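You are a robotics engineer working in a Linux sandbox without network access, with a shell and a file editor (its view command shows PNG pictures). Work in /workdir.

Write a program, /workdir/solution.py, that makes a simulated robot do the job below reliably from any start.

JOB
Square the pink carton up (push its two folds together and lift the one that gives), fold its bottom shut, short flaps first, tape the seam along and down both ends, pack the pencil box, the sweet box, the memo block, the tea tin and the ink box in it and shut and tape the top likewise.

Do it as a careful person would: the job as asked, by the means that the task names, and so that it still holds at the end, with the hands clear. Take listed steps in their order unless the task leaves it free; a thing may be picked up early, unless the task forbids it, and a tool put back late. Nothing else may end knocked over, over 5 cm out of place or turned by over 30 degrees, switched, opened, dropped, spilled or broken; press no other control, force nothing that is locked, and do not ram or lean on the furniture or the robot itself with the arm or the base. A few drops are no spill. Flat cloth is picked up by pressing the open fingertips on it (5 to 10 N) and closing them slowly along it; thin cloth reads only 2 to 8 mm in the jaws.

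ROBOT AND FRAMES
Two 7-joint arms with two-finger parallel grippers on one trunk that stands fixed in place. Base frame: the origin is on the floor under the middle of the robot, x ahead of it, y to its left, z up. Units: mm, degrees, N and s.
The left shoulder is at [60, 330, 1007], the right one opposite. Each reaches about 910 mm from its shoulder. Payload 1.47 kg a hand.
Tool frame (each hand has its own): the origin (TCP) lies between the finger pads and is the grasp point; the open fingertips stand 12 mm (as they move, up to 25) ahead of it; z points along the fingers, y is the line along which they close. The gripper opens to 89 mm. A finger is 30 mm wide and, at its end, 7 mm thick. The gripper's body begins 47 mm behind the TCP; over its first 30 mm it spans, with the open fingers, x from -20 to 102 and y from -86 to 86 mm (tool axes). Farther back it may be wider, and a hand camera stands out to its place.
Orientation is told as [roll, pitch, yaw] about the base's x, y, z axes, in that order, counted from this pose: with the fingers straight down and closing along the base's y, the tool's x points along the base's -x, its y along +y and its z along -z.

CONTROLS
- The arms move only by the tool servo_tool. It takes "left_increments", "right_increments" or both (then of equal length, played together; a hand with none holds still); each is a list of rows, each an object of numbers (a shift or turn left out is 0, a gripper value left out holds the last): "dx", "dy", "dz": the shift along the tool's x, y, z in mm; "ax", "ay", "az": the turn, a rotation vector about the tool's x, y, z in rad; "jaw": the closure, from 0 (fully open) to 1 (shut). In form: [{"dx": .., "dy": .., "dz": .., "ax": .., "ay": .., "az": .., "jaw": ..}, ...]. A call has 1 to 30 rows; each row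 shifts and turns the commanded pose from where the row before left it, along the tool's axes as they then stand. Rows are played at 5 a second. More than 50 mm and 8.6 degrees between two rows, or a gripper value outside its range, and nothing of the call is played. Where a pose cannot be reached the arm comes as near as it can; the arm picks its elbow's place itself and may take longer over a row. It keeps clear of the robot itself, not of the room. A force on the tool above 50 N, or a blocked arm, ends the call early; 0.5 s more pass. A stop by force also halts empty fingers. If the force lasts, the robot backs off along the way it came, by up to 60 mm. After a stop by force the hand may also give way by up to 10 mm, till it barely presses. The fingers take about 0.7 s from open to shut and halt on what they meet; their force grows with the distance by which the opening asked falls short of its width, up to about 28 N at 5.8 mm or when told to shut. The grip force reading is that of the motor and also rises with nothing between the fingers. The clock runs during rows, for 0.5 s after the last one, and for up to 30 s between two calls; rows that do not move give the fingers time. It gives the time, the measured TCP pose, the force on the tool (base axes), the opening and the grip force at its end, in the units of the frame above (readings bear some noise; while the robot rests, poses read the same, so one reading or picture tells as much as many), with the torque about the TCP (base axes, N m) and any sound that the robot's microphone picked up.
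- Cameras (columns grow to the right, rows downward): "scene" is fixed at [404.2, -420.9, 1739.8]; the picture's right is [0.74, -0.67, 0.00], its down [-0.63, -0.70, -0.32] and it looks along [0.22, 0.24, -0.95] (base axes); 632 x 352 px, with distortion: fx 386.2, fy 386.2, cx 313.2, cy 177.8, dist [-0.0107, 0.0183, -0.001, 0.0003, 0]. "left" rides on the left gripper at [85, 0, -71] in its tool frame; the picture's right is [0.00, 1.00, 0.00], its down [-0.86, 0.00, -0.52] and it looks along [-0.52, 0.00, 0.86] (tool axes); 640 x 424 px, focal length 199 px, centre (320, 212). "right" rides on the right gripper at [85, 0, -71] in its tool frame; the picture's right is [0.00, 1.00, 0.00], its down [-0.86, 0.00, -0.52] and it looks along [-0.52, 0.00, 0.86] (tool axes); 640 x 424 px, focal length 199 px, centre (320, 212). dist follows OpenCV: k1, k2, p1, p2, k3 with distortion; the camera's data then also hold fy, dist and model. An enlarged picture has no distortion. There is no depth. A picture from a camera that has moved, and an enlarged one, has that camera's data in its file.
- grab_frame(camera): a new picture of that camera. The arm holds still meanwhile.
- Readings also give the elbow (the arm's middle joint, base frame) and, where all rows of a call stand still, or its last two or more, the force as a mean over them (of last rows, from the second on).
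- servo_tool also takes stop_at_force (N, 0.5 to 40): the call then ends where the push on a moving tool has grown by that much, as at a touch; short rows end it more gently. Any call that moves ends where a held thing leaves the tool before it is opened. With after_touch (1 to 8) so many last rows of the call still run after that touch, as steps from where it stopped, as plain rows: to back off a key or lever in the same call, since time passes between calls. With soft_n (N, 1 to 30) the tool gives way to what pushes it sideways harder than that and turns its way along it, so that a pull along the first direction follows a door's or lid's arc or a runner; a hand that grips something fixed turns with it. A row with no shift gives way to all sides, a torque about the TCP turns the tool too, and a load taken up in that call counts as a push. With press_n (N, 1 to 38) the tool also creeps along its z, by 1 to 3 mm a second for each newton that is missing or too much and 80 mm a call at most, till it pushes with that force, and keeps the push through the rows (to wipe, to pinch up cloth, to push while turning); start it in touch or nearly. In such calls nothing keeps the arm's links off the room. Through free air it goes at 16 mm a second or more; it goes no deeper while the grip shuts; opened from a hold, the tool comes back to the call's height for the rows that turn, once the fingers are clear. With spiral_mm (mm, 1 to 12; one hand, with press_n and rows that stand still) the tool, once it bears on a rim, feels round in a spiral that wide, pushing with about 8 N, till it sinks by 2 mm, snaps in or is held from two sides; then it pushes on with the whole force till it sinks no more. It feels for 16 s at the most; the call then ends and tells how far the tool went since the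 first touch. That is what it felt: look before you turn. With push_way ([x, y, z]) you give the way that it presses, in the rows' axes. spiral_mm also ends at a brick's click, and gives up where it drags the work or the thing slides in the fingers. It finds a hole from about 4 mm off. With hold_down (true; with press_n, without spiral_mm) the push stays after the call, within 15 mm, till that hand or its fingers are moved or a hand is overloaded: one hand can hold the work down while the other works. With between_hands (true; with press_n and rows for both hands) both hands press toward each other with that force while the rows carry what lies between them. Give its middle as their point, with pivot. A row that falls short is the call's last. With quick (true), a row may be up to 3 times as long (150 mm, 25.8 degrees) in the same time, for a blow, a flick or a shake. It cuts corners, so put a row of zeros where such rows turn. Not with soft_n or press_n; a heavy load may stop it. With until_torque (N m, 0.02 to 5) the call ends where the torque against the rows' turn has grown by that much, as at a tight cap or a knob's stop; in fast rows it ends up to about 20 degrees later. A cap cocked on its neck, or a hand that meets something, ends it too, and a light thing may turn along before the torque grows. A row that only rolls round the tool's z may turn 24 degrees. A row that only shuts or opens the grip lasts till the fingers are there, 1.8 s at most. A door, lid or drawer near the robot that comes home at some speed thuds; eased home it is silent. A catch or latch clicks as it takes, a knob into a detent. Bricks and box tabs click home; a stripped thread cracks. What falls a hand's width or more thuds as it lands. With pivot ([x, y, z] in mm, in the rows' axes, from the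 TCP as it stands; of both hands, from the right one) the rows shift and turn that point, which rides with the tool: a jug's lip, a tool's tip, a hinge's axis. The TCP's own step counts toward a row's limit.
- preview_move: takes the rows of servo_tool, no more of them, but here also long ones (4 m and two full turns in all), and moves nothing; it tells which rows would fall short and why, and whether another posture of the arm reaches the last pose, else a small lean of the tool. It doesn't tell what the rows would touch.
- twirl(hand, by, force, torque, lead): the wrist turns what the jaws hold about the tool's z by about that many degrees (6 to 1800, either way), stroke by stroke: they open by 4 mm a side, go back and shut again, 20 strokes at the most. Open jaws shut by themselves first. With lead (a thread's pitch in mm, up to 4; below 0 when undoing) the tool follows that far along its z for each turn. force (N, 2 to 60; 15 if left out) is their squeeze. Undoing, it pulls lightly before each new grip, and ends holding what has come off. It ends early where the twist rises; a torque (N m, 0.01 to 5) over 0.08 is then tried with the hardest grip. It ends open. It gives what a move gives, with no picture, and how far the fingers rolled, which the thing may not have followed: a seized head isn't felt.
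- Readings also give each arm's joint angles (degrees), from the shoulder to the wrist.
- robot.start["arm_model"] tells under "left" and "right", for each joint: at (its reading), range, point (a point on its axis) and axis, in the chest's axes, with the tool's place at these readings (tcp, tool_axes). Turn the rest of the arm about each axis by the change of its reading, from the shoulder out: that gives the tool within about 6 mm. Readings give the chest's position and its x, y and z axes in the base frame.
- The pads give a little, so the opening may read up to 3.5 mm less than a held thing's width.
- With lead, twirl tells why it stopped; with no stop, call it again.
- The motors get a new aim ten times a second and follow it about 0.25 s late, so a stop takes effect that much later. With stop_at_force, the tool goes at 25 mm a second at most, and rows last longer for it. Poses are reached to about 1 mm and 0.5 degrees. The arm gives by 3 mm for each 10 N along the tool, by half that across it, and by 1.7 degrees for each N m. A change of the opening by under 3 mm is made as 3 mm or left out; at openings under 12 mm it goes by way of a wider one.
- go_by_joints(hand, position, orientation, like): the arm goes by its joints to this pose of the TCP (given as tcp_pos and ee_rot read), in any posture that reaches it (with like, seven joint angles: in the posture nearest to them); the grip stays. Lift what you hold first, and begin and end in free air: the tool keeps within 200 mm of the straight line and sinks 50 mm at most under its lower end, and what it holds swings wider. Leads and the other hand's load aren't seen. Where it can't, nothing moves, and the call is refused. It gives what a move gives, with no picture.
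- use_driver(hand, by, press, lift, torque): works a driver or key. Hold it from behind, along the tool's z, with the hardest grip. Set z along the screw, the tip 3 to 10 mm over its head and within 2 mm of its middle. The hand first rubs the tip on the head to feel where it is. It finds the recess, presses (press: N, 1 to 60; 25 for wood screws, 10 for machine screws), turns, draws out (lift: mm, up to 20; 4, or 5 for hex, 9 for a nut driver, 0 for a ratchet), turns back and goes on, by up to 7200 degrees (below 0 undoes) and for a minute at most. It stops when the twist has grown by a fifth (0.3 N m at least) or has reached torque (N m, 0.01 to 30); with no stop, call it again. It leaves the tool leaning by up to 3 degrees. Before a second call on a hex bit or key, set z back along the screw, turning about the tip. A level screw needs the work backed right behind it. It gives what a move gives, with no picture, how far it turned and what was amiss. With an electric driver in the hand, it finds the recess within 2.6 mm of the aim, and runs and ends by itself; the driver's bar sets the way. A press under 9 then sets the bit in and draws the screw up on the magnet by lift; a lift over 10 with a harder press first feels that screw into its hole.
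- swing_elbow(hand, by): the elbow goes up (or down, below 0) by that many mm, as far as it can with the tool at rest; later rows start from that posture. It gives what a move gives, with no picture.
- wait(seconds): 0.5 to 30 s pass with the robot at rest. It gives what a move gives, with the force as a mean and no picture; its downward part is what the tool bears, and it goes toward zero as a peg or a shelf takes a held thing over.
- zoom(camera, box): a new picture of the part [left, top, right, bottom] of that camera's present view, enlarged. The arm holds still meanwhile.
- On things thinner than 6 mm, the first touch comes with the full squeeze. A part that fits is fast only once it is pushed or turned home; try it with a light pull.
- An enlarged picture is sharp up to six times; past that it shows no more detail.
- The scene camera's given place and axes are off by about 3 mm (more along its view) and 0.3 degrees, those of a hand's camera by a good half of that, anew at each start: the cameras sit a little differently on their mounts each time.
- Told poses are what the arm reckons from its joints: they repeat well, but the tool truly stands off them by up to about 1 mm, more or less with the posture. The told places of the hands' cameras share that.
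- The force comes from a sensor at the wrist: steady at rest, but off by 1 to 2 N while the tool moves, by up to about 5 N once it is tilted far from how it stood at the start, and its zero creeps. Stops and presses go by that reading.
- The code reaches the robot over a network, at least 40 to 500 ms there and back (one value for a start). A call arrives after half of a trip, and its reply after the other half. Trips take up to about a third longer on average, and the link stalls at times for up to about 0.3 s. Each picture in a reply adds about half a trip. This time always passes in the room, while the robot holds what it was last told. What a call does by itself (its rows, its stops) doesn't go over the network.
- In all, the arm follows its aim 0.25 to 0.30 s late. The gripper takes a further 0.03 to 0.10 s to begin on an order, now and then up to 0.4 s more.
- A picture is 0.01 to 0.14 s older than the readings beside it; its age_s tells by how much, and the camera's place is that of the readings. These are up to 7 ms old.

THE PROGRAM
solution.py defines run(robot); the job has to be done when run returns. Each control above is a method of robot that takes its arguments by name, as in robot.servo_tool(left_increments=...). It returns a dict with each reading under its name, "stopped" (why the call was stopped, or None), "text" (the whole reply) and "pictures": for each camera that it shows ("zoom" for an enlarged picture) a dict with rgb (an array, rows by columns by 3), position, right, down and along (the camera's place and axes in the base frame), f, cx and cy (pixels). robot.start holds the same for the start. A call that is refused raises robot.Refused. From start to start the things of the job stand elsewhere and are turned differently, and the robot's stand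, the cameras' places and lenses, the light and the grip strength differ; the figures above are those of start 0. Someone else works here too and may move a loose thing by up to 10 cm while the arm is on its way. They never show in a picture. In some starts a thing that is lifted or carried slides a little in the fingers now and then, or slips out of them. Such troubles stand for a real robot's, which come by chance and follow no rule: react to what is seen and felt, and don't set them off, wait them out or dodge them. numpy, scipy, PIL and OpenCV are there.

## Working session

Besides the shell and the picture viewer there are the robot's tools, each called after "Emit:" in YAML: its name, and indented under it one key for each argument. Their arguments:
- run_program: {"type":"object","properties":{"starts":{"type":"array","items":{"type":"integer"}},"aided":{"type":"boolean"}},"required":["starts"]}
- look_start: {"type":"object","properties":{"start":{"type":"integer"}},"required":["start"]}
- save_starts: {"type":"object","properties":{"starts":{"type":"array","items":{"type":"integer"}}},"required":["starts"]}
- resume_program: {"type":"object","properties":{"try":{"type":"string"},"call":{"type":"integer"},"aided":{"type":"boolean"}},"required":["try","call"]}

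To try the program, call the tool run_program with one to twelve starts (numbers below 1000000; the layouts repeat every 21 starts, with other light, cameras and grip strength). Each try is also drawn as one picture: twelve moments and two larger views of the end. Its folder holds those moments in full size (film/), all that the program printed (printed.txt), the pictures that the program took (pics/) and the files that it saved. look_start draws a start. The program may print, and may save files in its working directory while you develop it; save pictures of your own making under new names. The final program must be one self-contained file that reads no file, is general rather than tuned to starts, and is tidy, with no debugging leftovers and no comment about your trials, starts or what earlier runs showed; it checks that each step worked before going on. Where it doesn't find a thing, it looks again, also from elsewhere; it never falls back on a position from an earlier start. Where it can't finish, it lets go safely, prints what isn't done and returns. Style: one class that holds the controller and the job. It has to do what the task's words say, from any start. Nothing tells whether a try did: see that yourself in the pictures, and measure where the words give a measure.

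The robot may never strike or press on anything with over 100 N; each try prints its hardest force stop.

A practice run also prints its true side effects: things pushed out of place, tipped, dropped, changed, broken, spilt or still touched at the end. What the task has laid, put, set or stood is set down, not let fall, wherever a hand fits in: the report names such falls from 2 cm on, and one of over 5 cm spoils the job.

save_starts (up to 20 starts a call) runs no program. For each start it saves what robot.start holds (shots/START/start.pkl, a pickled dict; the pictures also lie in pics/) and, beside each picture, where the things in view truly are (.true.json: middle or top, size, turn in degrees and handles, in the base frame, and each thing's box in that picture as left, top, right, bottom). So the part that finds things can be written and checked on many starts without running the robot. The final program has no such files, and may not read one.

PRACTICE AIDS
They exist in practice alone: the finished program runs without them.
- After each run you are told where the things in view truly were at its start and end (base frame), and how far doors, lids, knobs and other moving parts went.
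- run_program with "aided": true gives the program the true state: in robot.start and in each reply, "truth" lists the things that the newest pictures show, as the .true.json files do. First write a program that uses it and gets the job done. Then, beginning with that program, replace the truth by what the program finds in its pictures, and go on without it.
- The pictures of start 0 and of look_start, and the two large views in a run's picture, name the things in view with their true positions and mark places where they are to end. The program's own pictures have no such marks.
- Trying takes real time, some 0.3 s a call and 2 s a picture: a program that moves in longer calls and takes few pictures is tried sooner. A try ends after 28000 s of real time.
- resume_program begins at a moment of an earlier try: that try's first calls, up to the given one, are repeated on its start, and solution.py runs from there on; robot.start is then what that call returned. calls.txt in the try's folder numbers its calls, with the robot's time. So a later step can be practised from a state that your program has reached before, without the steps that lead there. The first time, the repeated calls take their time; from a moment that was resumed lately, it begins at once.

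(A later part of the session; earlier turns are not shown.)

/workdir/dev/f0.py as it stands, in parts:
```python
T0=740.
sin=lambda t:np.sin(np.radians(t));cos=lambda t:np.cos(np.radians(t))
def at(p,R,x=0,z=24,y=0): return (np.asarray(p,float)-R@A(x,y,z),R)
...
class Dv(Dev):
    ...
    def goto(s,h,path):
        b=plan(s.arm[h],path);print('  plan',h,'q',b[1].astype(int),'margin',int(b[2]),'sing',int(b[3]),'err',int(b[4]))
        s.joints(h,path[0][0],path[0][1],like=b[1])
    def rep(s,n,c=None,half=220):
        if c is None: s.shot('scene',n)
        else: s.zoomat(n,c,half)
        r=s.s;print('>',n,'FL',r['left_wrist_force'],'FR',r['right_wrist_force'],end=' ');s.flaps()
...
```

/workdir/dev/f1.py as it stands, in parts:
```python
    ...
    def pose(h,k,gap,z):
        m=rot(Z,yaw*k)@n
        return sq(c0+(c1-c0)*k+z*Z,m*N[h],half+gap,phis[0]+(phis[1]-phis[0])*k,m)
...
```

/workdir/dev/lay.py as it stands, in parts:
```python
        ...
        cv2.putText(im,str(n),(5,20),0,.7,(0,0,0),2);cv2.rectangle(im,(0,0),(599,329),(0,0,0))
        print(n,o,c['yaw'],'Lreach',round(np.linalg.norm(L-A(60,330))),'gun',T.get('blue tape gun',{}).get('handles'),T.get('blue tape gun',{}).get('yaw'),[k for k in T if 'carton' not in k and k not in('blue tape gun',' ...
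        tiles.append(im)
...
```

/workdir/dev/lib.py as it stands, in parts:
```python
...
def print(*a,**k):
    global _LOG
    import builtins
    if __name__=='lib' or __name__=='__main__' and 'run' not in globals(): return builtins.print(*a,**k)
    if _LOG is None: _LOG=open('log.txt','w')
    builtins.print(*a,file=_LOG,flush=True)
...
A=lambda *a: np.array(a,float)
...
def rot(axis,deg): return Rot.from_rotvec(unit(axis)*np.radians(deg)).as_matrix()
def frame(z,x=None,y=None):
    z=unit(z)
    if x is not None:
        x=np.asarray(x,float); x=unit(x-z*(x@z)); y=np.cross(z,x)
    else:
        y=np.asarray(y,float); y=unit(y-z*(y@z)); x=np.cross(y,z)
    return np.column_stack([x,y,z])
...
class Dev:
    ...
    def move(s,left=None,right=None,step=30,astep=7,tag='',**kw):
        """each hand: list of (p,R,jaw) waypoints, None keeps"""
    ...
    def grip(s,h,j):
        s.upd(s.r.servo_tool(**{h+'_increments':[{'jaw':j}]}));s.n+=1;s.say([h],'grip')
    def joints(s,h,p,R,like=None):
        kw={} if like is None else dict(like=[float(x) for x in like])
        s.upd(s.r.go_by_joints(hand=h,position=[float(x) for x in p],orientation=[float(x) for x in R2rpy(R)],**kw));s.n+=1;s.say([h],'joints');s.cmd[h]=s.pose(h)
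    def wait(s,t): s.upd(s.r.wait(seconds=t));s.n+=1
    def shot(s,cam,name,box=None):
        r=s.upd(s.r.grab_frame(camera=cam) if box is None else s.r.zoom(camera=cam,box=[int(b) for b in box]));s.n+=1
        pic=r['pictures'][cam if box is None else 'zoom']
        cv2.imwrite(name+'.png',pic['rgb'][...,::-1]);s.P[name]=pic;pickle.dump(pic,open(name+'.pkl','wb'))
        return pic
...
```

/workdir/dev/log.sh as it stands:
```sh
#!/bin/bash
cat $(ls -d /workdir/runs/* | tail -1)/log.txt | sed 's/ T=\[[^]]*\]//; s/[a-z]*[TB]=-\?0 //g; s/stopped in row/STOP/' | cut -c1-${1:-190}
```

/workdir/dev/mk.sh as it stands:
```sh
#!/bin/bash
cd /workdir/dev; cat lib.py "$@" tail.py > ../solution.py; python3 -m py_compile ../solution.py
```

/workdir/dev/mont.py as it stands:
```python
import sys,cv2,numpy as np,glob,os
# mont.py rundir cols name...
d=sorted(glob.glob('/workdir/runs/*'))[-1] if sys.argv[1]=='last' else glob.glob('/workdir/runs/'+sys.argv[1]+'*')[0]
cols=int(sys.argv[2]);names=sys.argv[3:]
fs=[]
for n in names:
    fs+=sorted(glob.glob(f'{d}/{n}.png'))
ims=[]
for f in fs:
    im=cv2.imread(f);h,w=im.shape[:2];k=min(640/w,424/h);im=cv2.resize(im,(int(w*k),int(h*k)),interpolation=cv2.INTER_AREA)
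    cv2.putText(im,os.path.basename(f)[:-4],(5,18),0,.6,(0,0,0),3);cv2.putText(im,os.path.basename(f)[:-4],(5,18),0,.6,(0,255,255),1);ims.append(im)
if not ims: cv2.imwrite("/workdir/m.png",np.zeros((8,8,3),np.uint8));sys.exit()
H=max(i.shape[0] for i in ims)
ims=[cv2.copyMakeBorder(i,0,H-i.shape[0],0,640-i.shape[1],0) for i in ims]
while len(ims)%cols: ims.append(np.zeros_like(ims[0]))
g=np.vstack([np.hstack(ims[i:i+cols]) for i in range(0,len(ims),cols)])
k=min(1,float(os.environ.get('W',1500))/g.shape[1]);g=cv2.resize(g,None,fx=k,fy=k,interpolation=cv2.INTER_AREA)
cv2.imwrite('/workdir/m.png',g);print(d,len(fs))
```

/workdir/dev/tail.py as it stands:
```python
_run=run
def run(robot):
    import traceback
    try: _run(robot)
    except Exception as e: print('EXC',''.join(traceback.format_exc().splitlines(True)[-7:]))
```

View /workdir/m.png

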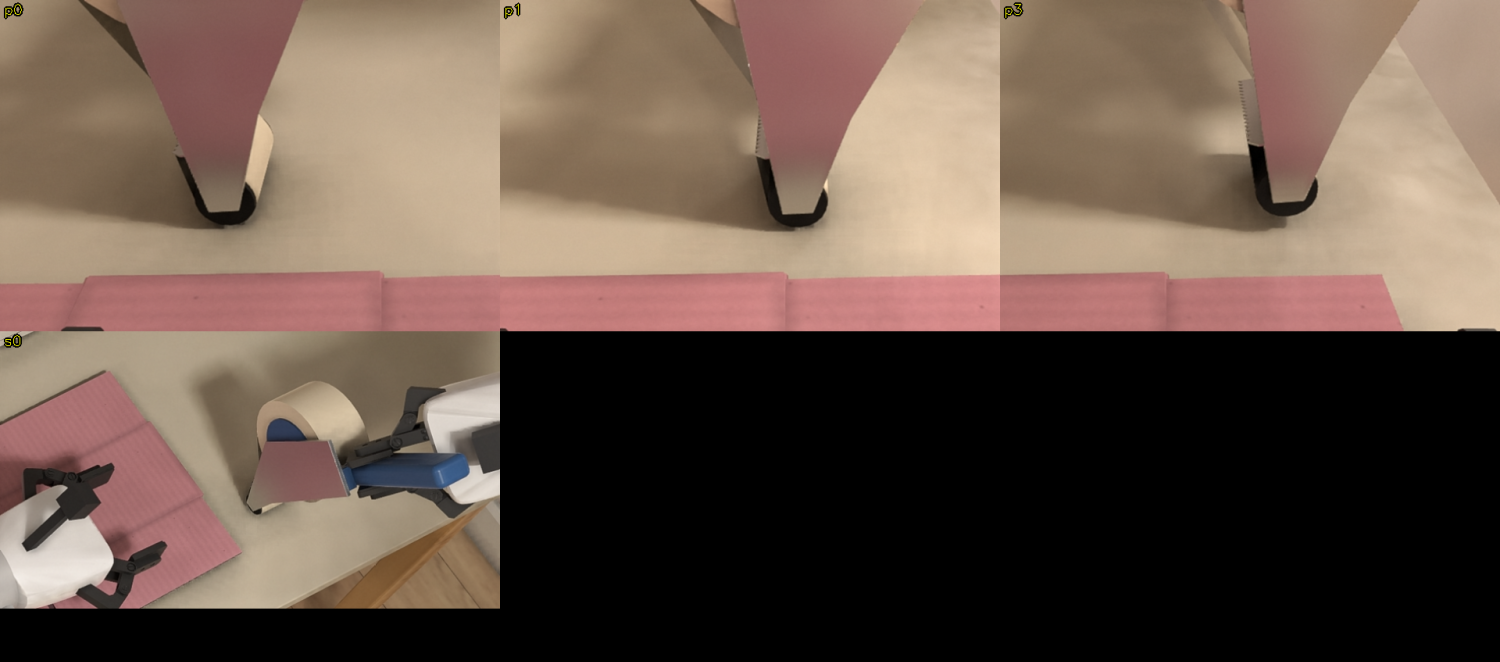

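View /workdir/g0.png

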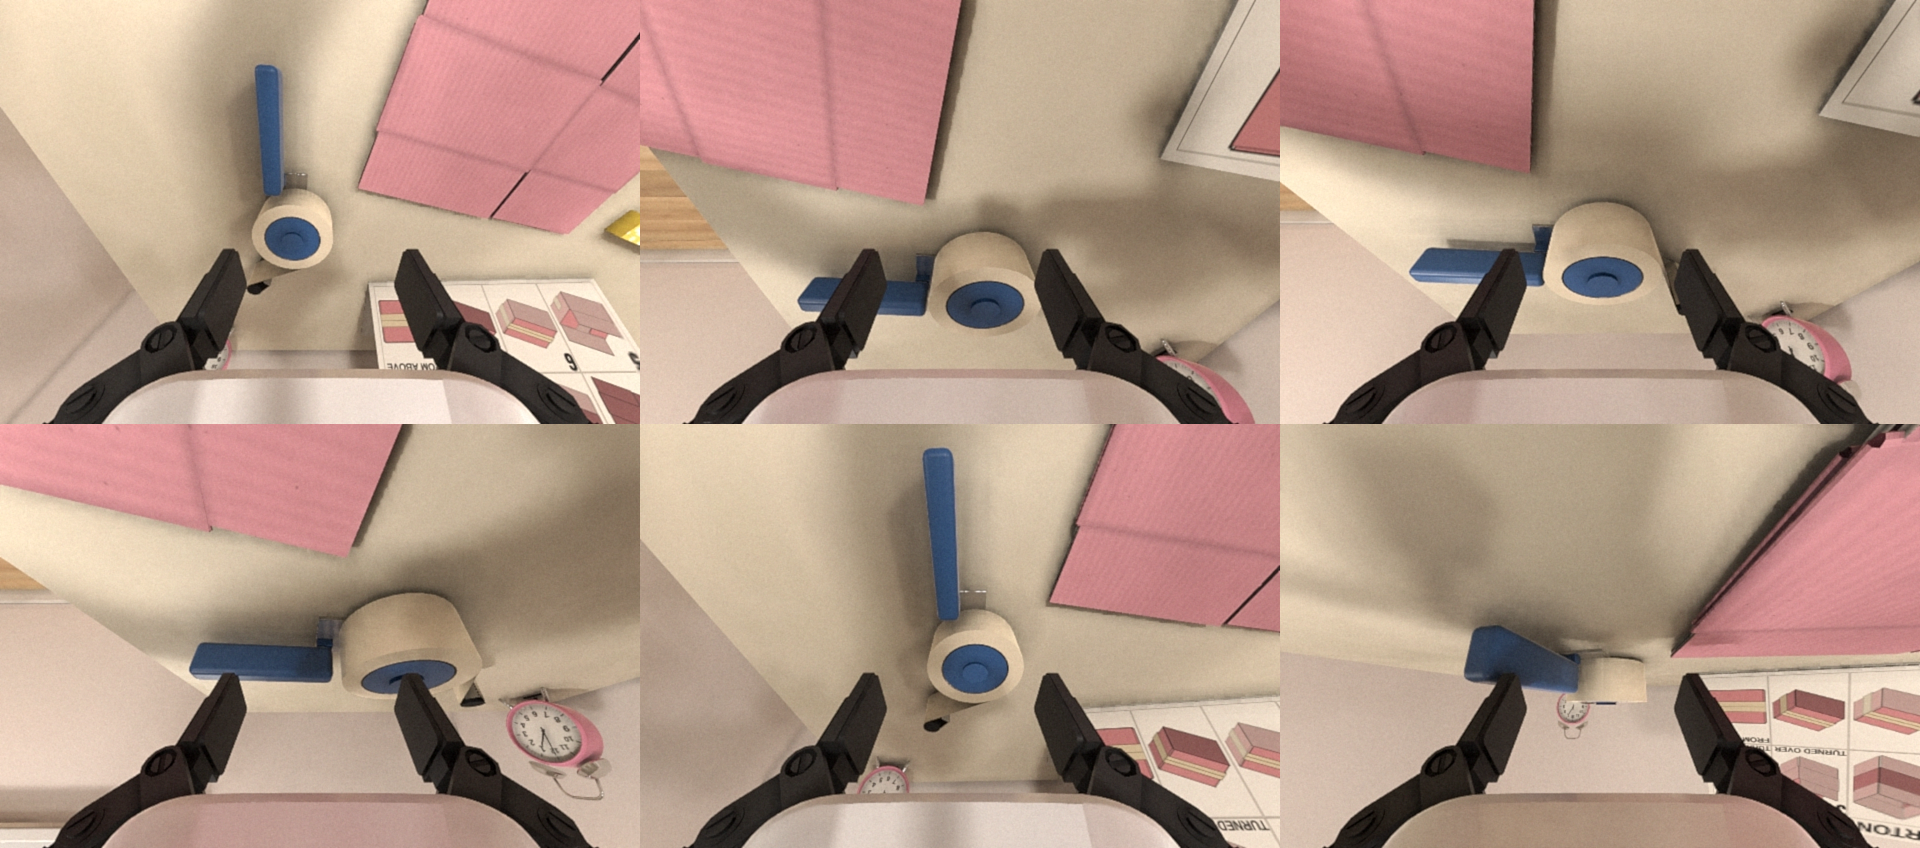

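```bash
cd /workdir; cat > dev/g0.py <<'E'
def fpose(c,n,half,hz,th,r=55,tau=25,off=0):
    R=frame(-Z*cos(tau)-n*sin(tau),x=n)
    dd=Z*cos(th)-n*sin(th);m=n*cos(th)+Z*sin(th)
    p=c+n*half+hz*Z+r*dd+(1.5+off+16*abs(R[:,0]@m))*m
    return at(p,R,0,24)
def box(d):
    t=d.truth['pink carton inside'];return A(*t['top'][:2],T0),rot(Z,t['yaw'])@X
def gunR(s,lam):
    t=np.radians(lam);u=-np.cos(t)*Z-np.sin(t)*s;w=np.cross(Z,s);return np.column_stack([u,np.cross(w,u),w])
Rg=frame(A(sin(42),0,-cos(42)),x=X);pg=A(40,0,4)
def T(c,lam,s):
    Gw=gunR(s,lam);return (c+Gw@(pg-A(234,-35,0)),Gw@Rg)
E
cat > dev/g3.py <<'E'
def run(robot):
    d=Dv(robot)
    d.rep('s');c,a=box(d);s=-a;n=np.cross(Z,a);H=178.5
    g=d.truth['blue tape gun'];print(g)
    hp=A(*g['handles'][0]);G=rot(Z,g['yaw']);R=G@Rg;p=hp+G@pg
    d.joints('right',p+140*Z,R,like=[-15,10,0,130,0,60,0])
    d.move(right=[(p+60*Z,R,.45),(p,R)]);d.grip('right',1)
    d.move(right=[(p+20*Z,R),(p+280*Z,R)],step=20)
    P=lambda k,z,lam:T(c+s*k+(H+z)*Z,lam,s)
    d.move(right=T(A(700,-330,950),3,s))
    az=rot(Z,-30)@a;Rl=frame(-Z*cos(35)+az*sin(35),x=Z)
    L=lambda z,j:at(c+s*50+(H+z)*Z,Rl,-16,20)+(j,)
    d.goto('left',[L(120,0),L(0,0)])
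    d.move(left=[L(60,.1),L(42,.1)]);d.strict=False
    d.move(left=[L(30,.15),L(15,.25),L(0,.3),L(-7,.3)],step=5);d.rep('hold',c+170*Z);d.shot('left','l0')
    d.move(right=[P(-170,30,3),P(-150,-50,3),P(-130,-50,3)]);d.rep('r0',c+170*Z)
    d.move(right=P(-100,-50,3),step=2,stop_at_force=4);d.rep('r1',c+170*Z);d.shot('right','rc1')
    k=(d.pose('right')[0]-P(0,-50,3)[0])@s;print('k',k)
    d.move(right=P(k+3,-50,3),step=2)
    d.move(right=P(k+3,-25,3),step=4);d.rep('r2',c+170*Z)
    d.move(right=P(k+3,0,3),step=4);d.rep('r3',c+170*Z)
    d.move(right=[P(k+12-9*cos(t),7*sin(t),3) for t in (30,60,90)],step=3);d.rep('r4',c+170*Z)
    d.move(right=P(-70,7,10),step=4);d.rep('r5',c+170*Z);d.shot('left','l5')
    d.move(right=P(-30,7,10),step=4);d.rep('r6',c+170*Z);d.shot('left','l6');d.shot('right','rc6')
E
dev/mk.sh f0.py g0.py g3.py
```

```text
(no output)
```

Emit:
resume_program:
  try: "027_start2"
  call: 105
  aided: true

```text
start 2: the program ran to its end; ended at 302 s after 1 calls; force stops 2, the hardest at 54 N; side effects: none; picture: runs/028_start2/film.png
truly, at the start (base frame, mm): pink carton middle [630.0, -36.0, 742.0], turned -84.0 degrees; pencil box middle [842.0, 185.0, 751.0], turned 14.0 degrees; pink carton inside top [586.0, -41.0, 818.0], turned -84.0 degrees; sweet box middle [531.0, 186.0, 753.0], turned 8.0 degrees; memo block middle [824.0, 79.0, 755.0], turned -78.0 degrees; tea tin middle [704.0, 294.0, 759.0], turned -9.0 degrees; ink box middle [801.0, 277.0, 760.0], turned -114.0 degrees; pink carton back bottom flap middle [558.0, -195.0, 751.0], turned to 0.0 degrees (shut 90.0, open 0.0); pink carton front bottom flap middle [542.0, -46.0, 742.0], turned to 0.0 degrees (shut 90.0, open 0.0); pink carton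 left bottom flap middle [543.0, -16.0, 748.0], turned to 0.0 degrees (shut 90.0, open 0.0); pink carton back wall middle [647.0, -185.0, 751.0], turned to 178.0 degrees (shut 90.0, open 0.0); pink carton left wall middle [627.0, -6.0, 748.0], turned to 2.0 degrees (shut 90.0, open 0.0); pink carton back top flap middle [735.0, -176.0, 751.0], turned to 0.0 degrees (shut 90.0, open 0.0); pink carton left top flap middle [711.0, 3.0, 748.0], turned to 0.0 degrees (shut 90.0, open 0.0); pink carton front top flap middle [719.0, -27.0, 742.0], turned to 0.0 degrees (shut 90.0, open 0.0)
truly, at the end (base frame, mm): pink carton middle [581.0, -118.0, 866.0], turned -14.0 degrees; pencil box middle [842.0, 185.0, 751.0], turned 14.0 degrees; pink carton inside top [599.0, -43.0, 911.0], turned -14.0 degrees; sweet box middle [531.0, 186.0, 753.0], turned 8.0 degrees; memo block middle [824.0, 79.0, 755.0], turned -78.0 degrees; tea tin middle [704.0, 294.0, 759.0], turned -9.0 degrees; pink carton back bottom flap middle [616.0, 0.0, 940.0], turned to 53.2 degrees (shut 90.0, open 0.0); pink carton front bottom flap middle [588.0, -88.0, 940.0], turned to 53.2 degrees (shut 90.0, open 0.0); pink carton back wall middle [624.0, 30.0, 866.0], turned to 92.6 degrees (shut 90.0, open 0.0); pink carton left bottom flap middle [535.0, -29.0, 914.0], turned to 88.8 degrees (shut 90.0, open 0.0); pink carton right bottom flap middle [669.0, -58.0, 914.0], turned to 88.8 degrees (shut 90.0, open 0.0); pink carton left wall middle [498.0, -18.0, 866.0], turned to 87.4 degrees (shut 90.0, open 0.0); pink carton right wall middle [706.0, -69.0, 866.0], turned to 87.4 degrees (shut 90.0, open 0.0); pink carton back top flap middle [623.0, 29.0, 778.0], turned to 1.8 degrees (shut 90.0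, open 0.0); pink carton front top flap middle [581.0, -118.0, 778.0], turned to -0.7 degrees (shut 90.0, open 0.0); pink carton left top flap middle [498.0, -18.0, 782.0], turned to 0.0 degrees (shut 90.0, open 0.0)
truly, parts that move: pink carton back bottom flap turns from 90 (shut) to 0 (open) degrees: 0 at the start, 0 to 90.4 on the way, 53.2 at the end; pink carton front bottom flap turns from 90 (shut) to 0 (open) degrees: 0 at the start, 0 to 90.3 on the way, 53.2 at the end; pink carton left bottom flap turns from 90 (shut) to 0 (open) degrees: 0 at the start, 0 to 133.1 on the way, 88.8 at the end; pink carton back wall turns from 90 (shut) to 0 (open) degrees: 178 at the start, 90.1 to 178 on the way, 92.6 at the end; pink carton left wall turns from 90 (shut) to 0 (open) degrees: 2 at the start, 2 to 89.9 on the way, 87.4 at the end; pink carton back top flap turns from 90 (shut) to 0 (open) degrees: 0 at the start, 0 to 4.2 on the way, 1.8 at the end; pink carton left top flap turns from 90 (shut) to 0 (open) degrees: 0 at the start, 0 to 0 on the way, 0 at the end; pink carton front top flap turns from 90 (shut) to 0 (open) degrees: 0 at the start, -3.2 to 1.3 on the way, -0.7 at the end
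```

```bash
cd /workdir; dev/log.sh 200; python3 dev/mont.py last 3 hold l0 r1 rc1 r4 l5 r6 l6 rc6
```

```text
> s FL [-0.1, -0.1, 0.0] FR [-0.5, 0.2, 0.0]
 backB=53 backT=2 backwall=93 frontB=53 frontT=-1 leftB=89 leftwall=87 rightB=89 rightwall=87 {'centre': [581.0, -118.0, 866.0], 'yaw': -14.0, 'tilt': 90}
EXC   File "solution.py", line 241, in run
    try: _run(robot)
         ~~~~^^^^^^^
  File "solution.py", line 217, in run
    g=d.truth['blue tape gun'];print(g)
      ~~~~~~~^^^^^^^^^^^^^^^^^
KeyError: 'blue tape gun'
```

View /workdir/m.png

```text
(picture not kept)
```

```bash
cd /workdir; sed -i "s/g=d.truth\['blue tape gun'\];print(g)/d.shot('right','gun');g=d.truth.get('blue tape gun') or dict(handles=[[597,-488,769]],yaw=5);print(g)/" dev/g3.py; dev/mk.sh f0.py g0.py g3.py
```

```text
(no output)
```

Emit:
resume_program:
  try: "027_start2"
  call: 105
  aided: true

```text
start 2: the program ran to its end; ended at 366 s after 33 calls; force stops 0; side effects: parcel back bottom is still touched; parcel front bottom is still touched; parcel gun is still touched; picture: runs/029_start2/film.png
truly, at the start (base frame, mm): pink carton middle [630.0, -36.0, 742.0], turned -84.0 degrees; pencil box middle [842.0, 185.0, 751.0], turned 14.0 degrees; pink carton inside top [586.0, -41.0, 818.0], turned -84.0 degrees; sweet box middle [531.0, 186.0, 753.0], turned 8.0 degrees; memo block middle [824.0, 79.0, 755.0], turned -78.0 degrees; tea tin middle [704.0, 294.0, 759.0], turned -9.0 degrees; ink box middle [801.0, 277.0, 760.0], turned -114.0 degrees; pink carton back bottom flap middle [558.0, -195.0, 751.0], turned to 0.0 degrees (shut 90.0, open 0.0); pink carton front bottom flap middle [542.0, -46.0, 742.0], turned to 0.0 degrees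 (shut 90.0, open 0.0); pink carton left bottom flap middle [543.0, -16.0, 748.0], turned to 0.0 degrees (shut 90.0, open 0.0); pink carton back wall middle [647.0, -185.0, 751.0], turned to 178.0 degrees (shut 90.0, open 0.0); pink carton left wall middle [627.0, -6.0, 748.0], turned to 2.0 degrees (shut 90.0, open 0.0); pink carton back top flap middle [735.0, -176.0, 751.0], turned to 0.0 degrees (shut 90.0, open 0.0); pink carton left top flap middle [711.0, 3.0, 748.0], turned to 0.0 degrees (shut 90.0, open 0.0); pink carton front top flap middle [719.0, -27.0, 742.0], turned to 0.0 degrees (shut 90.0, open 0.0)
truly, at the end (base frame, mm): pink carton middle [511.0, -115.0, 866.0], turned -12.0 degrees; pencil box middle [842.0, 185.0, 751.0], turned 14.0 degrees; pink carton inside top [527.0, -40.0, 911.0], turned -12.0 degrees; sweet box middle [531.0, 186.0, 753.0], turned 8.0 degrees; memo block middle [824.0, 79.0, 755.0], turned -78.0 degrees; tea tin middle [704.0, 294.0, 759.0], turned -9.0 degrees; ink box middle [801.0, 277.0, 760.0], turned -114.0 degrees; pink carton back bottom flap middle [532.0, 0.0, 926.0], turned to 76.7 degrees (shut 90.0, open 0.0); pink carton right bottom flap middle [592.0, -54.0, 913.0], turned to 89.7 degrees (shut 90.0, open 0.0); pink carton front bottom flap middle [519.0, -77.0, 917.0], turned to 89.9 degrees (shut 90.0, open 0.0); blue tape gun middle [658.0, -59.0, 1077.0], turned -13.0 degrees; pink carton left bottom flap middle [458.0, -25.0, 913.0], turned to 89.7 degrees (shut 90.0, open 0.0); pink carton back wall middle [539.0, 36.0, 866.0], turned to 89.0 degrees (shut 90.0, open 0.0); pink carton right wall middle [630.0, -61.0, 866.0], turned to 91.0 degrees (shut 90.0, open 0.0); pink carton left wall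 middle [421.0, -18.0, 866.0], turned to 91.0 degrees (shut 90.0, open 0.0); pink carton back top flap middle [539.0, 36.0, 778.0], turned to 0.1 degrees (shut 90.0, open 0.0)
truly, parts that move: pink carton back bottom flap turns from 90 (shut) to 0 (open) degrees: 0 at the start, 0 to 90.3 on the way, 76.7 at the end; pink carton front bottom flap turns from 90 (shut) to 0 (open) degrees: 0 at the start, 0 to 90.1 on the way, 89.9 at the end; pink carton left bottom flap turns from 90 (shut) to 0 (open) degrees: 0 at the start, 0 to 90 on the way, 89.7 at the end; pink carton back wall turns from 90 (shut) to 0 (open) degrees: 178 at the start, 89 to 178 on the way, 89 at the end; pink carton left wall turns from 90 (shut) to 0 (open) degrees: 2 at the start, 2 to 91 on the way, 91 at the end; pink carton back top flap turns from 90 (shut) to 0 (open) degrees: 0 at the start, 0 to 1.8 on the way, 0.1 at the end; pink carton left top flap turns from 90 (shut) to 0 (open) degrees: 0 at the start, 0 to 0 on the way, -0 at the end; pink carton front top flap turns from 90 (shut) to 0 (open) degrees: 0 at the start, -0.7 to 1 on the way, 1 at the end
```

```bash
cd /workdir; dev/log.sh 200; python3 dev/mont.py last 3 hold l0 r1 rc1 r4 l5 r6 l6 rc6
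```

```text
> s FL [-0.1, -0.1, 0.0] FR [-0.5, 0.2, 0.0]
 backB=53 backT=2 backwall=93 frontB=53 frontT=-1 leftB=89 leftwall=87 rightB=89 rightwall=87 {'centre': [581.0, -118.0, 866.0], 'yaw': -14.0, 'tilt': 90}
{'handles': [[597, -488, 769]], 'yaw': 5}
#3 joints t=305.6 r p=[637.1 -484.1 913.2] rpy=[0.1 42.1 -174.8] F=[-0.8 0.1 0.5] w=44.1 q=-70,21,56,129,19,0,-45 
   >> stops so far: 2, the hardest at 54 N
#4  t=307.5 r p=[637.1 -485.1 772.9] rpy=[-0.1 42.0 -175.2] F=[-1.0 0.2 0.4] w=48.7 q=-57,43,43,127,12,-19,-50 
   >> stops so far: 2, the hardest at 54 N
#5 grip t=309.0 r p=[636.2 -485.0 772.5] rpy=[-0.1 41.9 -175.3] F=[-0.2 0.4 0.5] w=22.1 q=-57,43,43,128,12,-19,-50 
   >> stops so far: 2, the hardest at 54 N
#6  t=313.7 r p=[636.1 -485.4 1053.0] rpy=[-0.2 41.7 -175.3] F=[-0.7 0.2 -3.4] w=22.1 q=-89,-1,72,118,37,26,-50 
   >> stops so far: 2, the hardest at 54 N
#7  t=318.5 r p=[724.2 -341.0 1145.7] rpy=[-5.1 -48.3 79.8] F=[-0.4 0.2 -4.0] w=22.1 q=-37,45,46,47,16,85,98 
   >> stops so far: 2, the hardest at 54 N
  plan left q [-40  50  99 107 -66  54  31] margin 64 sing 42 err 0
#8 joints t=322.0 l p=[551.3 -32.2 1064.5] rpy=[-0.1 34.8 136.1] F=[0.1 0.5 -0.3] w=44.1 q=-41,47,98,107,-63,53,30 
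   >> stops so far: 2, the hardest at 54 N
#9  t=323.6 l p=[552.0 -32.9 985.5] rpy=[0.3 35.1 135.7] F=[0.2 0.4 -0.4] w=80.0 q=-39,49,89,114,-72,43,35 
   >> stops so far: 2, the hardest at 54 N
#10  t=326.7 l p=[552.2 -34.1 944.2] rpy=[0.2 35.9 135.8] F=[-0.1 1.0 11.3] w=62.8 q=-37,49,83,116,-78,38,40 
   >> stops so far: 2, the hardest at 54 N
> hold FL [-0.1, 1.0, 11.3] FR [-0.5, 0.1, -3.8]
 backB=90 backT=2 backwall=92 frontB=89 leftB=90 leftwall=88 rightB=90 rightwall=88 {'centre': [581.0, -119.0, 866.0], 'yaw': -14.0, 'tilt': 90}
#14  t=331.5 r p=[770.6 -158.8 1144.7] rpy=[-4.4 -47.8 79.1] F=[-0.4 0.0 -3.8] w=22.1 q=-9,54,40,27,9,81,112 
   >> right hand out of reach, approached as far as the arm can: row 7 (row 7: the arm is stretched; short by 10.0 mm and 0.0 degrees) | stops so far: 2, the hardest at 54 N
> r0 FL [0.1, 1.1, 10.9] FR [-0.4, 0.0, -3.8]
 backB=90 backT=2 backwall=92 frontB=90 leftB=90 leftwall=88 rightB=90 rightwall=88 {'centre': [581.0, -119.0, 866.0], 'yaw': -14.0, 'tilt': 90}
#17  t=343.8 r p=[731.3 -97.3 1083.5] rpy=[-6.0 -48.0 79.9] F=[1.2 -0.4 -3.9] w=22.1 q=-24,39,51,73,13,52,108 STOP 20 (right hand): the force on 
   >> stops so far: 2, the hardest at 54 N
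> r1 FL [-0.5, 1.7, 5.8] FR [1.2, -0.4, -3.9]
 backB=86 backT=2 backwall=92 frontB=86 frontT=1 leftB=90 leftwall=88 rightB=90 rightwall=88 {'centre': [581.0, -120.0, 866.0], 'yaw': -14.0, 'tilt': 90}
k -116.70762531209725
#20  t=348.2 r p=[734.0 -82.4 1066.3] rpy=[-5.9 -47.6 80.5] F=[4.5 -1.8 -3.8] w=22.1 q=-22,40,50,73,12,51,108 
   >> heard: rip | stops so far: 2, the hardest at 54 N
#21  t=350.5 r p=[734.3 -81.4 1091.4] rpy=[-5.5 -47.7 80.3] F=[3.7 -1.2 -3.8] w=22.1 q=-20,40,49,69,12,54,110 
   >> heard: rip | stops so far: 2, the hardest at 54 N
> r2 FL [-2.2, 2.5, 6.5] FR [3.7, -1.2, -3.8]
 backB=86 backT=2 backwall=92 frontB=86 frontT=1 leftB=90 leftwall=88 rightB=90 rightwall=88 {'centre': [580.0, -120.0, 866.0], 'yaw': -13.0, 'tilt': 90}
#23  t=353.3 r p=[733.8 -80.7 1119.0] rpy=[-4.8 -47.9 79.8] F=[2.6 -1.2 -1.5] w=22.1 q=-19,40,48,63,12,59,113 
   >> heard: rip | stops so far: 2, the hardest at 54 N
> r3 FL [-1.9, 2.0, 6.4] FR [2.6, -1.2, -1.5]
 backB=86 backT=2 backwall=92 frontB=86 frontT=1 leftB=90 leftwall=88 rightB=90 rightwall=88 {'centre': [580.0, -120.0, 866.0], 'yaw': -13.0, 'tilt': 90}
#25  t=355.8 r p=[726.3 -79.3 1123.7] rpy=[-5.3 -47.6 80.2] F=[3.7 -1.3 -3.5] w=22.1 q=-20,38,49,66,12,58,112 
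   >> stops so far: 2, the hardest at 54 N
> r4 FL [-1.1, 1.6, 6.5] FR [3.7, -1.3, -3.5]
 backB=85 backT=2 backwall=90 frontB=86 frontT=1 leftB=90 leftwall=90 rightB=90 rightwall=90 {'centre': [579.0, -122.0, 866.0], 'yaw': -14.0, 'tilt': 90}
#27  t=360.1 r p=[668.8 -64.8 1127.1] rpy=[-15.5 -46.5 87.6] F=[4.0 -0.6 -2.3] w=22.5 q=-33,23,58,90,21,44,105 
   >> stops so far: 2, the hardest at 54 N
> r5 FL [-2.6, 1.8, 5.2] FR [4.0, -0.6, -2.3]
 backB=81 backT=2 backwall=89 frontB=89 frontT=1 leftB=90 leftwall=91 rightB=90 rightwall=91 {'centre': [548.0, -118.0, 866.0], 'yaw': -14.0, 'tilt': 90}
#30  t=364.2 r p=[630.0 -55.2 1128.2] rpy=[-15.3 -46.7 87.4] F=[3.9 -0.8 -2.0] w=22.5 q=-40,14,63,99,31,43,100 
   >> stops so far: 2, the hardest at 54 N
> r6 FL [-2.0, 1.3, 4.1] FR [3.9, -0.8, -2.0]
 backB=77 backT=2 backwall=89 frontB=90 frontT=1 leftB=90 leftwall=91 rightB=90 rightwall=91 {'centre': [511.0, -115.0, 866.0], 'yaw': -12.0, 'tilt': 90}
/workdir/runs/029_start2 9
```

View /workdir/m.png

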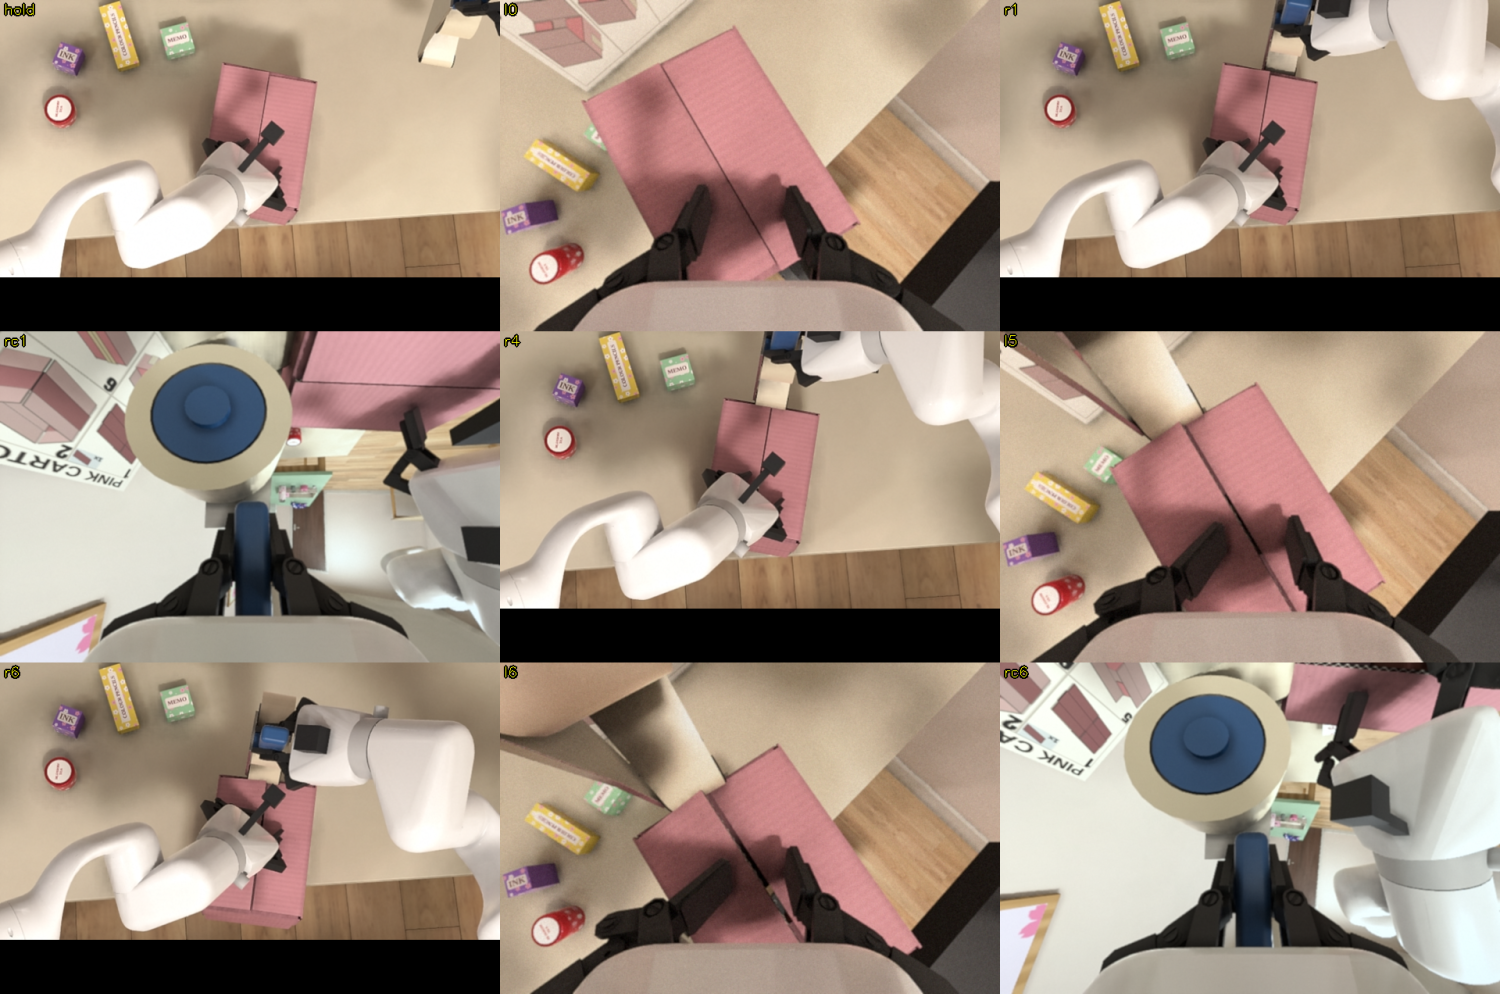

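```bash
cd /workdir
sed -n 105,122p runs/029_start2/calls.txt | tr '\n' ';'
cat > dev/g4.py <<'E'
def run(robot):
    d=Dv(robot)
    d.rep('s');c,a=box(d);s=-a;n=np.cross(Z,a);H=178.5
    P=lambda k,z,lam,y=0:T(c+s*k+(H+z)*Z+y*n,lam,s)
    az=rot(Z,-30)@a;Rl=frame(-Z*cos(35)+az*sin(35),x=Z)
    L=lambda z,j:at(c+s*50+(H+z)*Z,Rl,-16,20)+(j,)
    d.strict=False;d.holding=True
    d.move(left=L(-13,.3),step=3)
    d.move(right=[P(-140,-50,3,-150),P(-140,-50,3),P(-128,-50,3)]);d.rep('r0',c+170*Z)
    k=-113
    d.move(right=P(k,-50,3),step=2);d.wait(.5)
    d.move(right=P(k,0,3),step=4)
    d.move(right=[P(k,11,3),P(k+12,12,3)],step=3);d.shot('left','l3')
    d.move(right=[P(k+22,8,3),P(-65,8,8)],step=4);d.rep('r5',c+170*Z);d.shot('left','l5')
    R2=frame(-Z*cos(55)-n*sin(55),x=Z)
    L2=lambda z,y=58:at(c+s*10+y*n+(H+z)*Z,R2,-16,22)
    d.move(left=[L(30,.3)],step=8);d.rep('r6',c+170*Z);d.shot('left','l6')
    d.move(left=[L2(50,90),L2(15)]);d.move(left=L2(-11),step=3);d.shot('left','l7')
    d.move(right=[P(0,8,25),P(60,8,42),P(100,8,52)],step=6,astep=2);d.rep('r8',c+170*Z);d.shot('left','l8')
    d.move(right=[P(112,7,55),P(119,2,55),P(119,-6,55),P(114,-14,55)],step=3);d.shot('left','l9')
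    d.move(right=P(114,-50,55),step=4);d.rep('r10',c+170*Z)
    d.move(right=P(114,-50,45),astep=2)
    d.move(right=P(114,-50,35),astep=2);d.rep('r11',c+170*Z)
    d.move(right=P(125,-50,30),astep=2,step=3)
    d.move(right=P(170,-50,30),step=5);d.rep('r12',c+170*Z)
    d.move(right=P(170,0,30,-150),step=15);d.rep('r13',c+170*Z)
    d.move(left=L2(80,120));d.rep('r14',c+170*Z,150)
E
dev/mk.sh f0.py g0.py g4.py
```

```text
105 300.7 s grab_frame;106 301.2 s grab_frame;107 301.7 s grab_frame;108 305.6 s go_by_joints;109 307.5 s servo_tool;110 309.0 s servo_tool;111 313.7 s servo_tool;112 318.5 s servo_tool;113 322.0 s go_by_joints;114 323.6 s servo_tool;115 326.7 s servo_tool;116 327.0 s grab_frame;117 327.5 s zoom;118 328.1 s grab_frame;119 331.5 s servo_tool;120 331.8 s zoom;121 338.9 s servo_tool;122 343.8 s servo_tool;
```

```bash
cd /workdir; sed -i "s/    d.strict=False;d.holding=True/    d.strict=False;d.holding=False;d.cmd['left']=L(-7,.3)[:2]/; s/d.rep('s');c,a=box(d)/d.rep('s');c,a=A(599,-43,T0),rot(Z,-14)@X/" dev/g4.py; dev/mk.sh f0.py g0.py g4.py
```

```text
(no output)
```

Emit:
resume_program:
  try: "029_start2"
  call: 118
  aided: true

```text
start 2: the program ran to its end; ended at 399 s after 38 calls; force stops 0; side effects: parcel gun is still touched; picture: runs/030_start2/film.png
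truly, at the start (base frame, mm): pink carton middle [630.0, -36.0, 742.0], turned -84.0 degrees; pencil box middle [842.0, 185.0, 751.0], turned 14.0 degrees; pink carton inside top [586.0, -41.0, 818.0], turned -84.0 degrees; sweet box middle [531.0, 186.0, 753.0], turned 8.0 degrees; memo block middle [824.0, 79.0, 755.0], turned -78.0 degrees; tea tin middle [704.0, 294.0, 759.0], turned -9.0 degrees; ink box middle [801.0, 277.0, 760.0], turned -114.0 degrees; pink carton back bottom flap middle [558.0, -195.0, 751.0], turned to 0.0 degrees (shut 90.0, open 0.0); pink carton front bottom flap middle [542.0, -46.0, 742.0], turned to 0.0 degrees (shut 90.0, open 0.0); pink carton left bottom flap middle [543.0, -16.0, 748.0], turned to 0.0 degrees (shut 90.0, open 0.0); pink carton back wall middle [647.0, -185.0, 751.0], turned to 178.0 degrees (shut 90.0, open 0.0); pink carton left wall middle [627.0, -6.0, 748.0], turned to 2.0 degrees (shut 90.0, open 0.0); pink carton back top flap middle [735.0, -176.0, 751.0], turned to 0.0 degrees (shut 90.0, open 0.0); pink carton left top flap middle [711.0, 3.0, 748.0], turned to 0.0 degrees (shut 90.0, open 0.0); pink carton front top flap middle [719.0, -27.0, 742.0], turned to 0.0 degrees (shut 90.0, open 0.0)
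truly, at the end (base frame, mm): pink carton middle [583.0, -114.0, 866.0], turned -13.0 degrees; pencil box middle [842.0, 185.0, 751.0], turned 14.0 degrees; pink carton inside top [600.0, -39.0, 911.0], turned -13.0 degrees; sweet box middle [531.0, 186.0, 753.0], turned 8.0 degrees; memo block middle [824.0, 79.0, 755.0], turned -78.0 degrees; tea tin middle [704.0, 294.0, 759.0], turned -9.0 degrees; blue tape gun middle [373.0, -140.0, 1072.0], turned -14.0 degrees; pink carton back bottom flap middle [615.0, -3.0, 917.0], turned to 90.3 degrees (shut 90.0, open 0.0); pink carton back wall middle [624.0, 34.0, 866.0], turned to 92.3 degrees (shut 90.0, open 0.0); pink carton left bottom flap middle [536.0, -25.0, 913.0], turned to 90.0 degrees (shut 90.0, open 0.0); pink carton right bottom flap middle [670.0, -54.0, 913.0], turned to 90.0 degrees (shut 90.0, open 0.0); pink carton front bottom flap middle [591.0, -77.0, 917.0], turned to 90.2 degrees (shut 90.0, open 0.0); pink carton left wall middle [499.0, -15.0, 866.0], turned to 87.7 degrees (shut 90.0, open 0.0); pink carton right wall middle [707.0, -64.0, 866.0], turned to 87.7 degrees (shut 90.0, open 0.0); pink carton left top flap middle [499.0, -15.0, 782.0], turned to 0.0 degrees (shut 90.0, open 0.0); pink carton front top flap middle [583.0, -114.0, 778.0], turned to 0.3 degrees (shut 90.0, open 0.0)
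truly, parts that move: pink carton back bottom flap turns from 90 (shut) to 0 (open) degrees: 0 at the start, 0 to 90.3 on the way, 90.3 at the end; pink carton front bottom flap turns from 90 (shut) to 0 (open) degrees: 0 at the start, 0 to 90.3 on the way, 90.2 at the end; pink carton left bottom flap turns from 90 (shut) to 0 (open) degrees: 0 at the start, 0 to 90 on the way, 90 at the end; pink carton back wall turns from 90 (shut) to 0 (open) degrees: 178 at the start, 92.3 to 178 on the way, 92.3 at the end; pink carton left wall turns from 90 (shut) to 0 (open) degrees: 2 at the start, 2 to 87.7 on the way, 87.7 at the end; pink carton back top flap turns from 90 (shut) to 0 (open) degrees: 0 at the start, 0 to 1.8 on the way, 1.8 at the end; pink carton left top flap turns from 90 (shut) to 0 (open) degrees: 0 at the start, 0 to 0 on the way, 0 at the end; pink carton front top flap turns from 90 (shut) to 0 (open) degrees: 0 at the start, -0.7 to 1.3 on the way, 0.3 at the end
```

```bash
cd /workdir; dev/log.sh 200 | grep -v '>> stops' | sed 's/| stops so.*//'; python3 dev/mont.py last 3 l3 l5 l6 l7 l8 l9 r11 r12 r14
```

```text
> s FL [0.0, 0.8, 11.2] FR [-0.4, 0.2, -3.7]
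 backB=90 backwall=92 frontB=89 leftB=90 leftwall=88 rightB=90 rightwall=88 {'centre': [581.0, -119.0, 866.0], 'yaw': -14.0, 'tilt': 90}
#2  t=330.0 l p=[552.5 -34.9 943.3] rpy=[-0.2 36.2 135.5] F=[-0.3 1.7 17.7] w=64.0 q=-37,50,83,116,-79,38,40 
#3  t=333.8 r p=[746.0 -84.5 1062.8] rpy=[-4.5 -47.8 79.3] F=[-0.6 0.3 -3.7] w=22.1 q=-19,43,46,68,13,53,108 
> r0 FL [1.1, 0.9, 18.3] FR [-0.6, 0.3, -3.7]
 backB=90 backwall=92 frontB=90 frontT=1 leftB=90 leftwall=88 rightB=90 rightwall=88 {'centre': [581.0, -120.0, 866.0], 'yaw': -14.0, 'tilt': 90}
#6  t=337.3 r p=[733.9 -82.8 1064.4] rpy=[-6.6 -47.5 80.5] F=[3.8 -1.4 -3.7] w=22.1 q=-21,39,48,74,15,49,107 
#8  t=342.0 r p=[733.4 -82.2 1116.3] rpy=[-6.5 -47.6 80.4] F=[3.0 -1.2 -2.1] w=22.1 q=-18,38,46,66,14,57,111 
   >> heard: rip, rip 
#9  t=344.7 r p=[718.5 -77.0 1129.7] rpy=[-4.7 -47.8 79.4] F=[1.0 -0.2 3.1] w=22.1 q=-19,36,47,67,15,58,112 
   >> heard: rip 
#11  t=348.9 r p=[667.7 -64.2 1130.5] rpy=[-12.2 -47.4 84.8] F=[0.4 -0.1 7.6] w=22.1 q=-31,23,55,88,23,47,105 
   >> heard: rip, rip 
> r5 FL [2.1, 0.2, 17.6] FR [0.4, -0.1, 7.6]
 backB=90 backwall=92 frontB=90 frontT=1 leftB=90 leftwall=88 rightB=90 rightwall=88 {'centre': [581.0, -120.0, 866.0], 'yaw': -14.0, 'tilt': 90}
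   (held-thing stop, resuming)
#15  t=353.4 l p=[550.8 -32.5 974.0] rpy=[-0.2 34.9 135.7] F=[0.4 0.5 -0.4] w=61.5 q=-39,48,88,114,-73,42,36 
> r6 FL [0.4, 0.5, -0.4] FR [-0.8, 0.1, -3.2]
 backB=90 backwall=92 frontB=90 leftB=90 leftwall=88 rightB=90 rightwall=88 {'centre': [581.0, -119.0, 866.0], 'yaw': -14.0, 'tilt': 90}
#18  t=357.4 l p=[605.5 23.9 959.7] rpy=[0.3 54.9 76.2] F=[-0.2 0.8 0.9] w=61.5 q=-37,91,100,88,-45,67,-58 
#19  t=360.1 l p=[605.6 24.3 943.0] rpy=[-0.2 55.5 75.8] F=[-1.3 0.8 14.1] w=61.9 q=-38,92,98,89,-46,66,-60 
#22  t=373.6 r p=[373.1 11.6 1078.7] rpy=[-62.3 -27.5 116.8] F=[-1.1 0.3 -3.2] w=22.1 q=-9,-58,59,149,108,24,52 
   >> heard: rip 
> r8 FL [-1.1, 0.5, 14.0] FR [-1.1, 0.3, -3.2]
 backB=90 backwall=92 frontB=90 leftB=90 leftwall=88 rightB=90 rightwall=88 {'centre': [581.0, -119.0, 866.0], 'yaw': -14.0, 'tilt': 90}
#25  t=379.1 r p=[351.1 17.9 1049.2] rpy=[-63.9 -26.0 117.7] F=[-5.6 1.2 -3.0] w=22.1 q=-7,-63,66,152,118,22,50 
   >> heard: snap, rip, rip 
#27  t=382.5 r p=[351.0 18.8 1014.5] rpy=[-64.1 -25.9 117.8] F=[-5.1 1.1 -3.3] w=22.1 q=-10,-66,72,153,128,25,45 
   >> heard: rip, rip 
> r10 FL [0.2, -0.3, 14.3] FR [-5.1, 1.1, -3.3]
 backB=90 backwall=92 frontB=90 leftB=90 leftwall=88 rightB=90 rightwall=88 {'centre': [581.0, -119.0, 866.0], 'yaw': -14.0, 'tilt': 90}
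#29  t=385.0 r p=[376.8 10.6 1035.0] rpy=[-55.3 -32.2 113.5] F=[-4.6 0.9 -3.6] w=22.1 q=-12,-55,61,150,112,28,53 
#30  t=386.9 r p=[404.9 4.2 1051.6] rpy=[-44.9 -38.1 107.5] F=[-6.7 0.8 -2.8] w=22.5 q=-16,-47,54,146,97,35,63 
   >> heard: snap 
> r11 FL [0.6, -0.4, 14.2] FR [-6.7, 0.8, -2.8]
 backB=90 backwall=92 frontB=90 leftB=90 leftwall=88 rightB=90 rightwall=88 {'centre': [582.0, -119.0, 866.0], 'yaw': -13.0, 'tilt': 90}
#32  t=389.6 r p=[411.5 2.2 1060.8] rpy=[-41.0 -40.1 104.9] F=[-0.8 0.1 -3.6] w=22.1 q=-17,-45,52,144,92,38,67 
#33  t=392.2 r p=[367.7 13.9 1062.2] rpy=[-40.9 -40.1 104.9] F=[-0.7 -0.2 -3.5] w=22.1 q=-10,-53,51,148,91,38,75 
> r12 FL [0.5, 0.3, 14.4] FR [-0.7, -0.2, -3.5]
 backB=90 backwall=92 frontB=90 leftB=90 leftwall=88 rightB=90 rightwall=88 {'centre': [582.0, -119.0, 866.0], 'yaw': -13.0, 'tilt': 90}
#35  t=395.8 r p=[331.0 -132.5 1111.4] rpy=[-40.9 -40.1 104.8] F=[-0.8 -0.1 -3.7] w=22.1 q=-5,-72,18,159,64,59,78 
> r13 FL [0.2, 0.3, 14.4] FR [-0.8, -0.1, -3.7]
 backB=90 backwall=92 frontB=90 leftB=90 leftwall=88 rightB=90 rightwall=88 {'centre': [582.0, -119.0, 866.0], 'yaw': -13.0, 'tilt': 90}
#37  t=398.0 l p=[620.3 84.6 1024.4] rpy=[0.2 54.9 76.2] F=[-0.3 0.2 0.9] w=61.5 q=-40,85,104,82,-40,77,-60 
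> r14 FL [-0.3, 0.2, 0.9] FR [-0.8, 0.2, -3.5]
 backB=90 backwall=92 frontB=90 leftB=90 leftwall=88 rightB=90 rightwall=88 {'centre': [583.0, -114.0, 866.0], 'yaw': -13.0, 'tilt': 90}
/workdir/runs/030_start2 9
```

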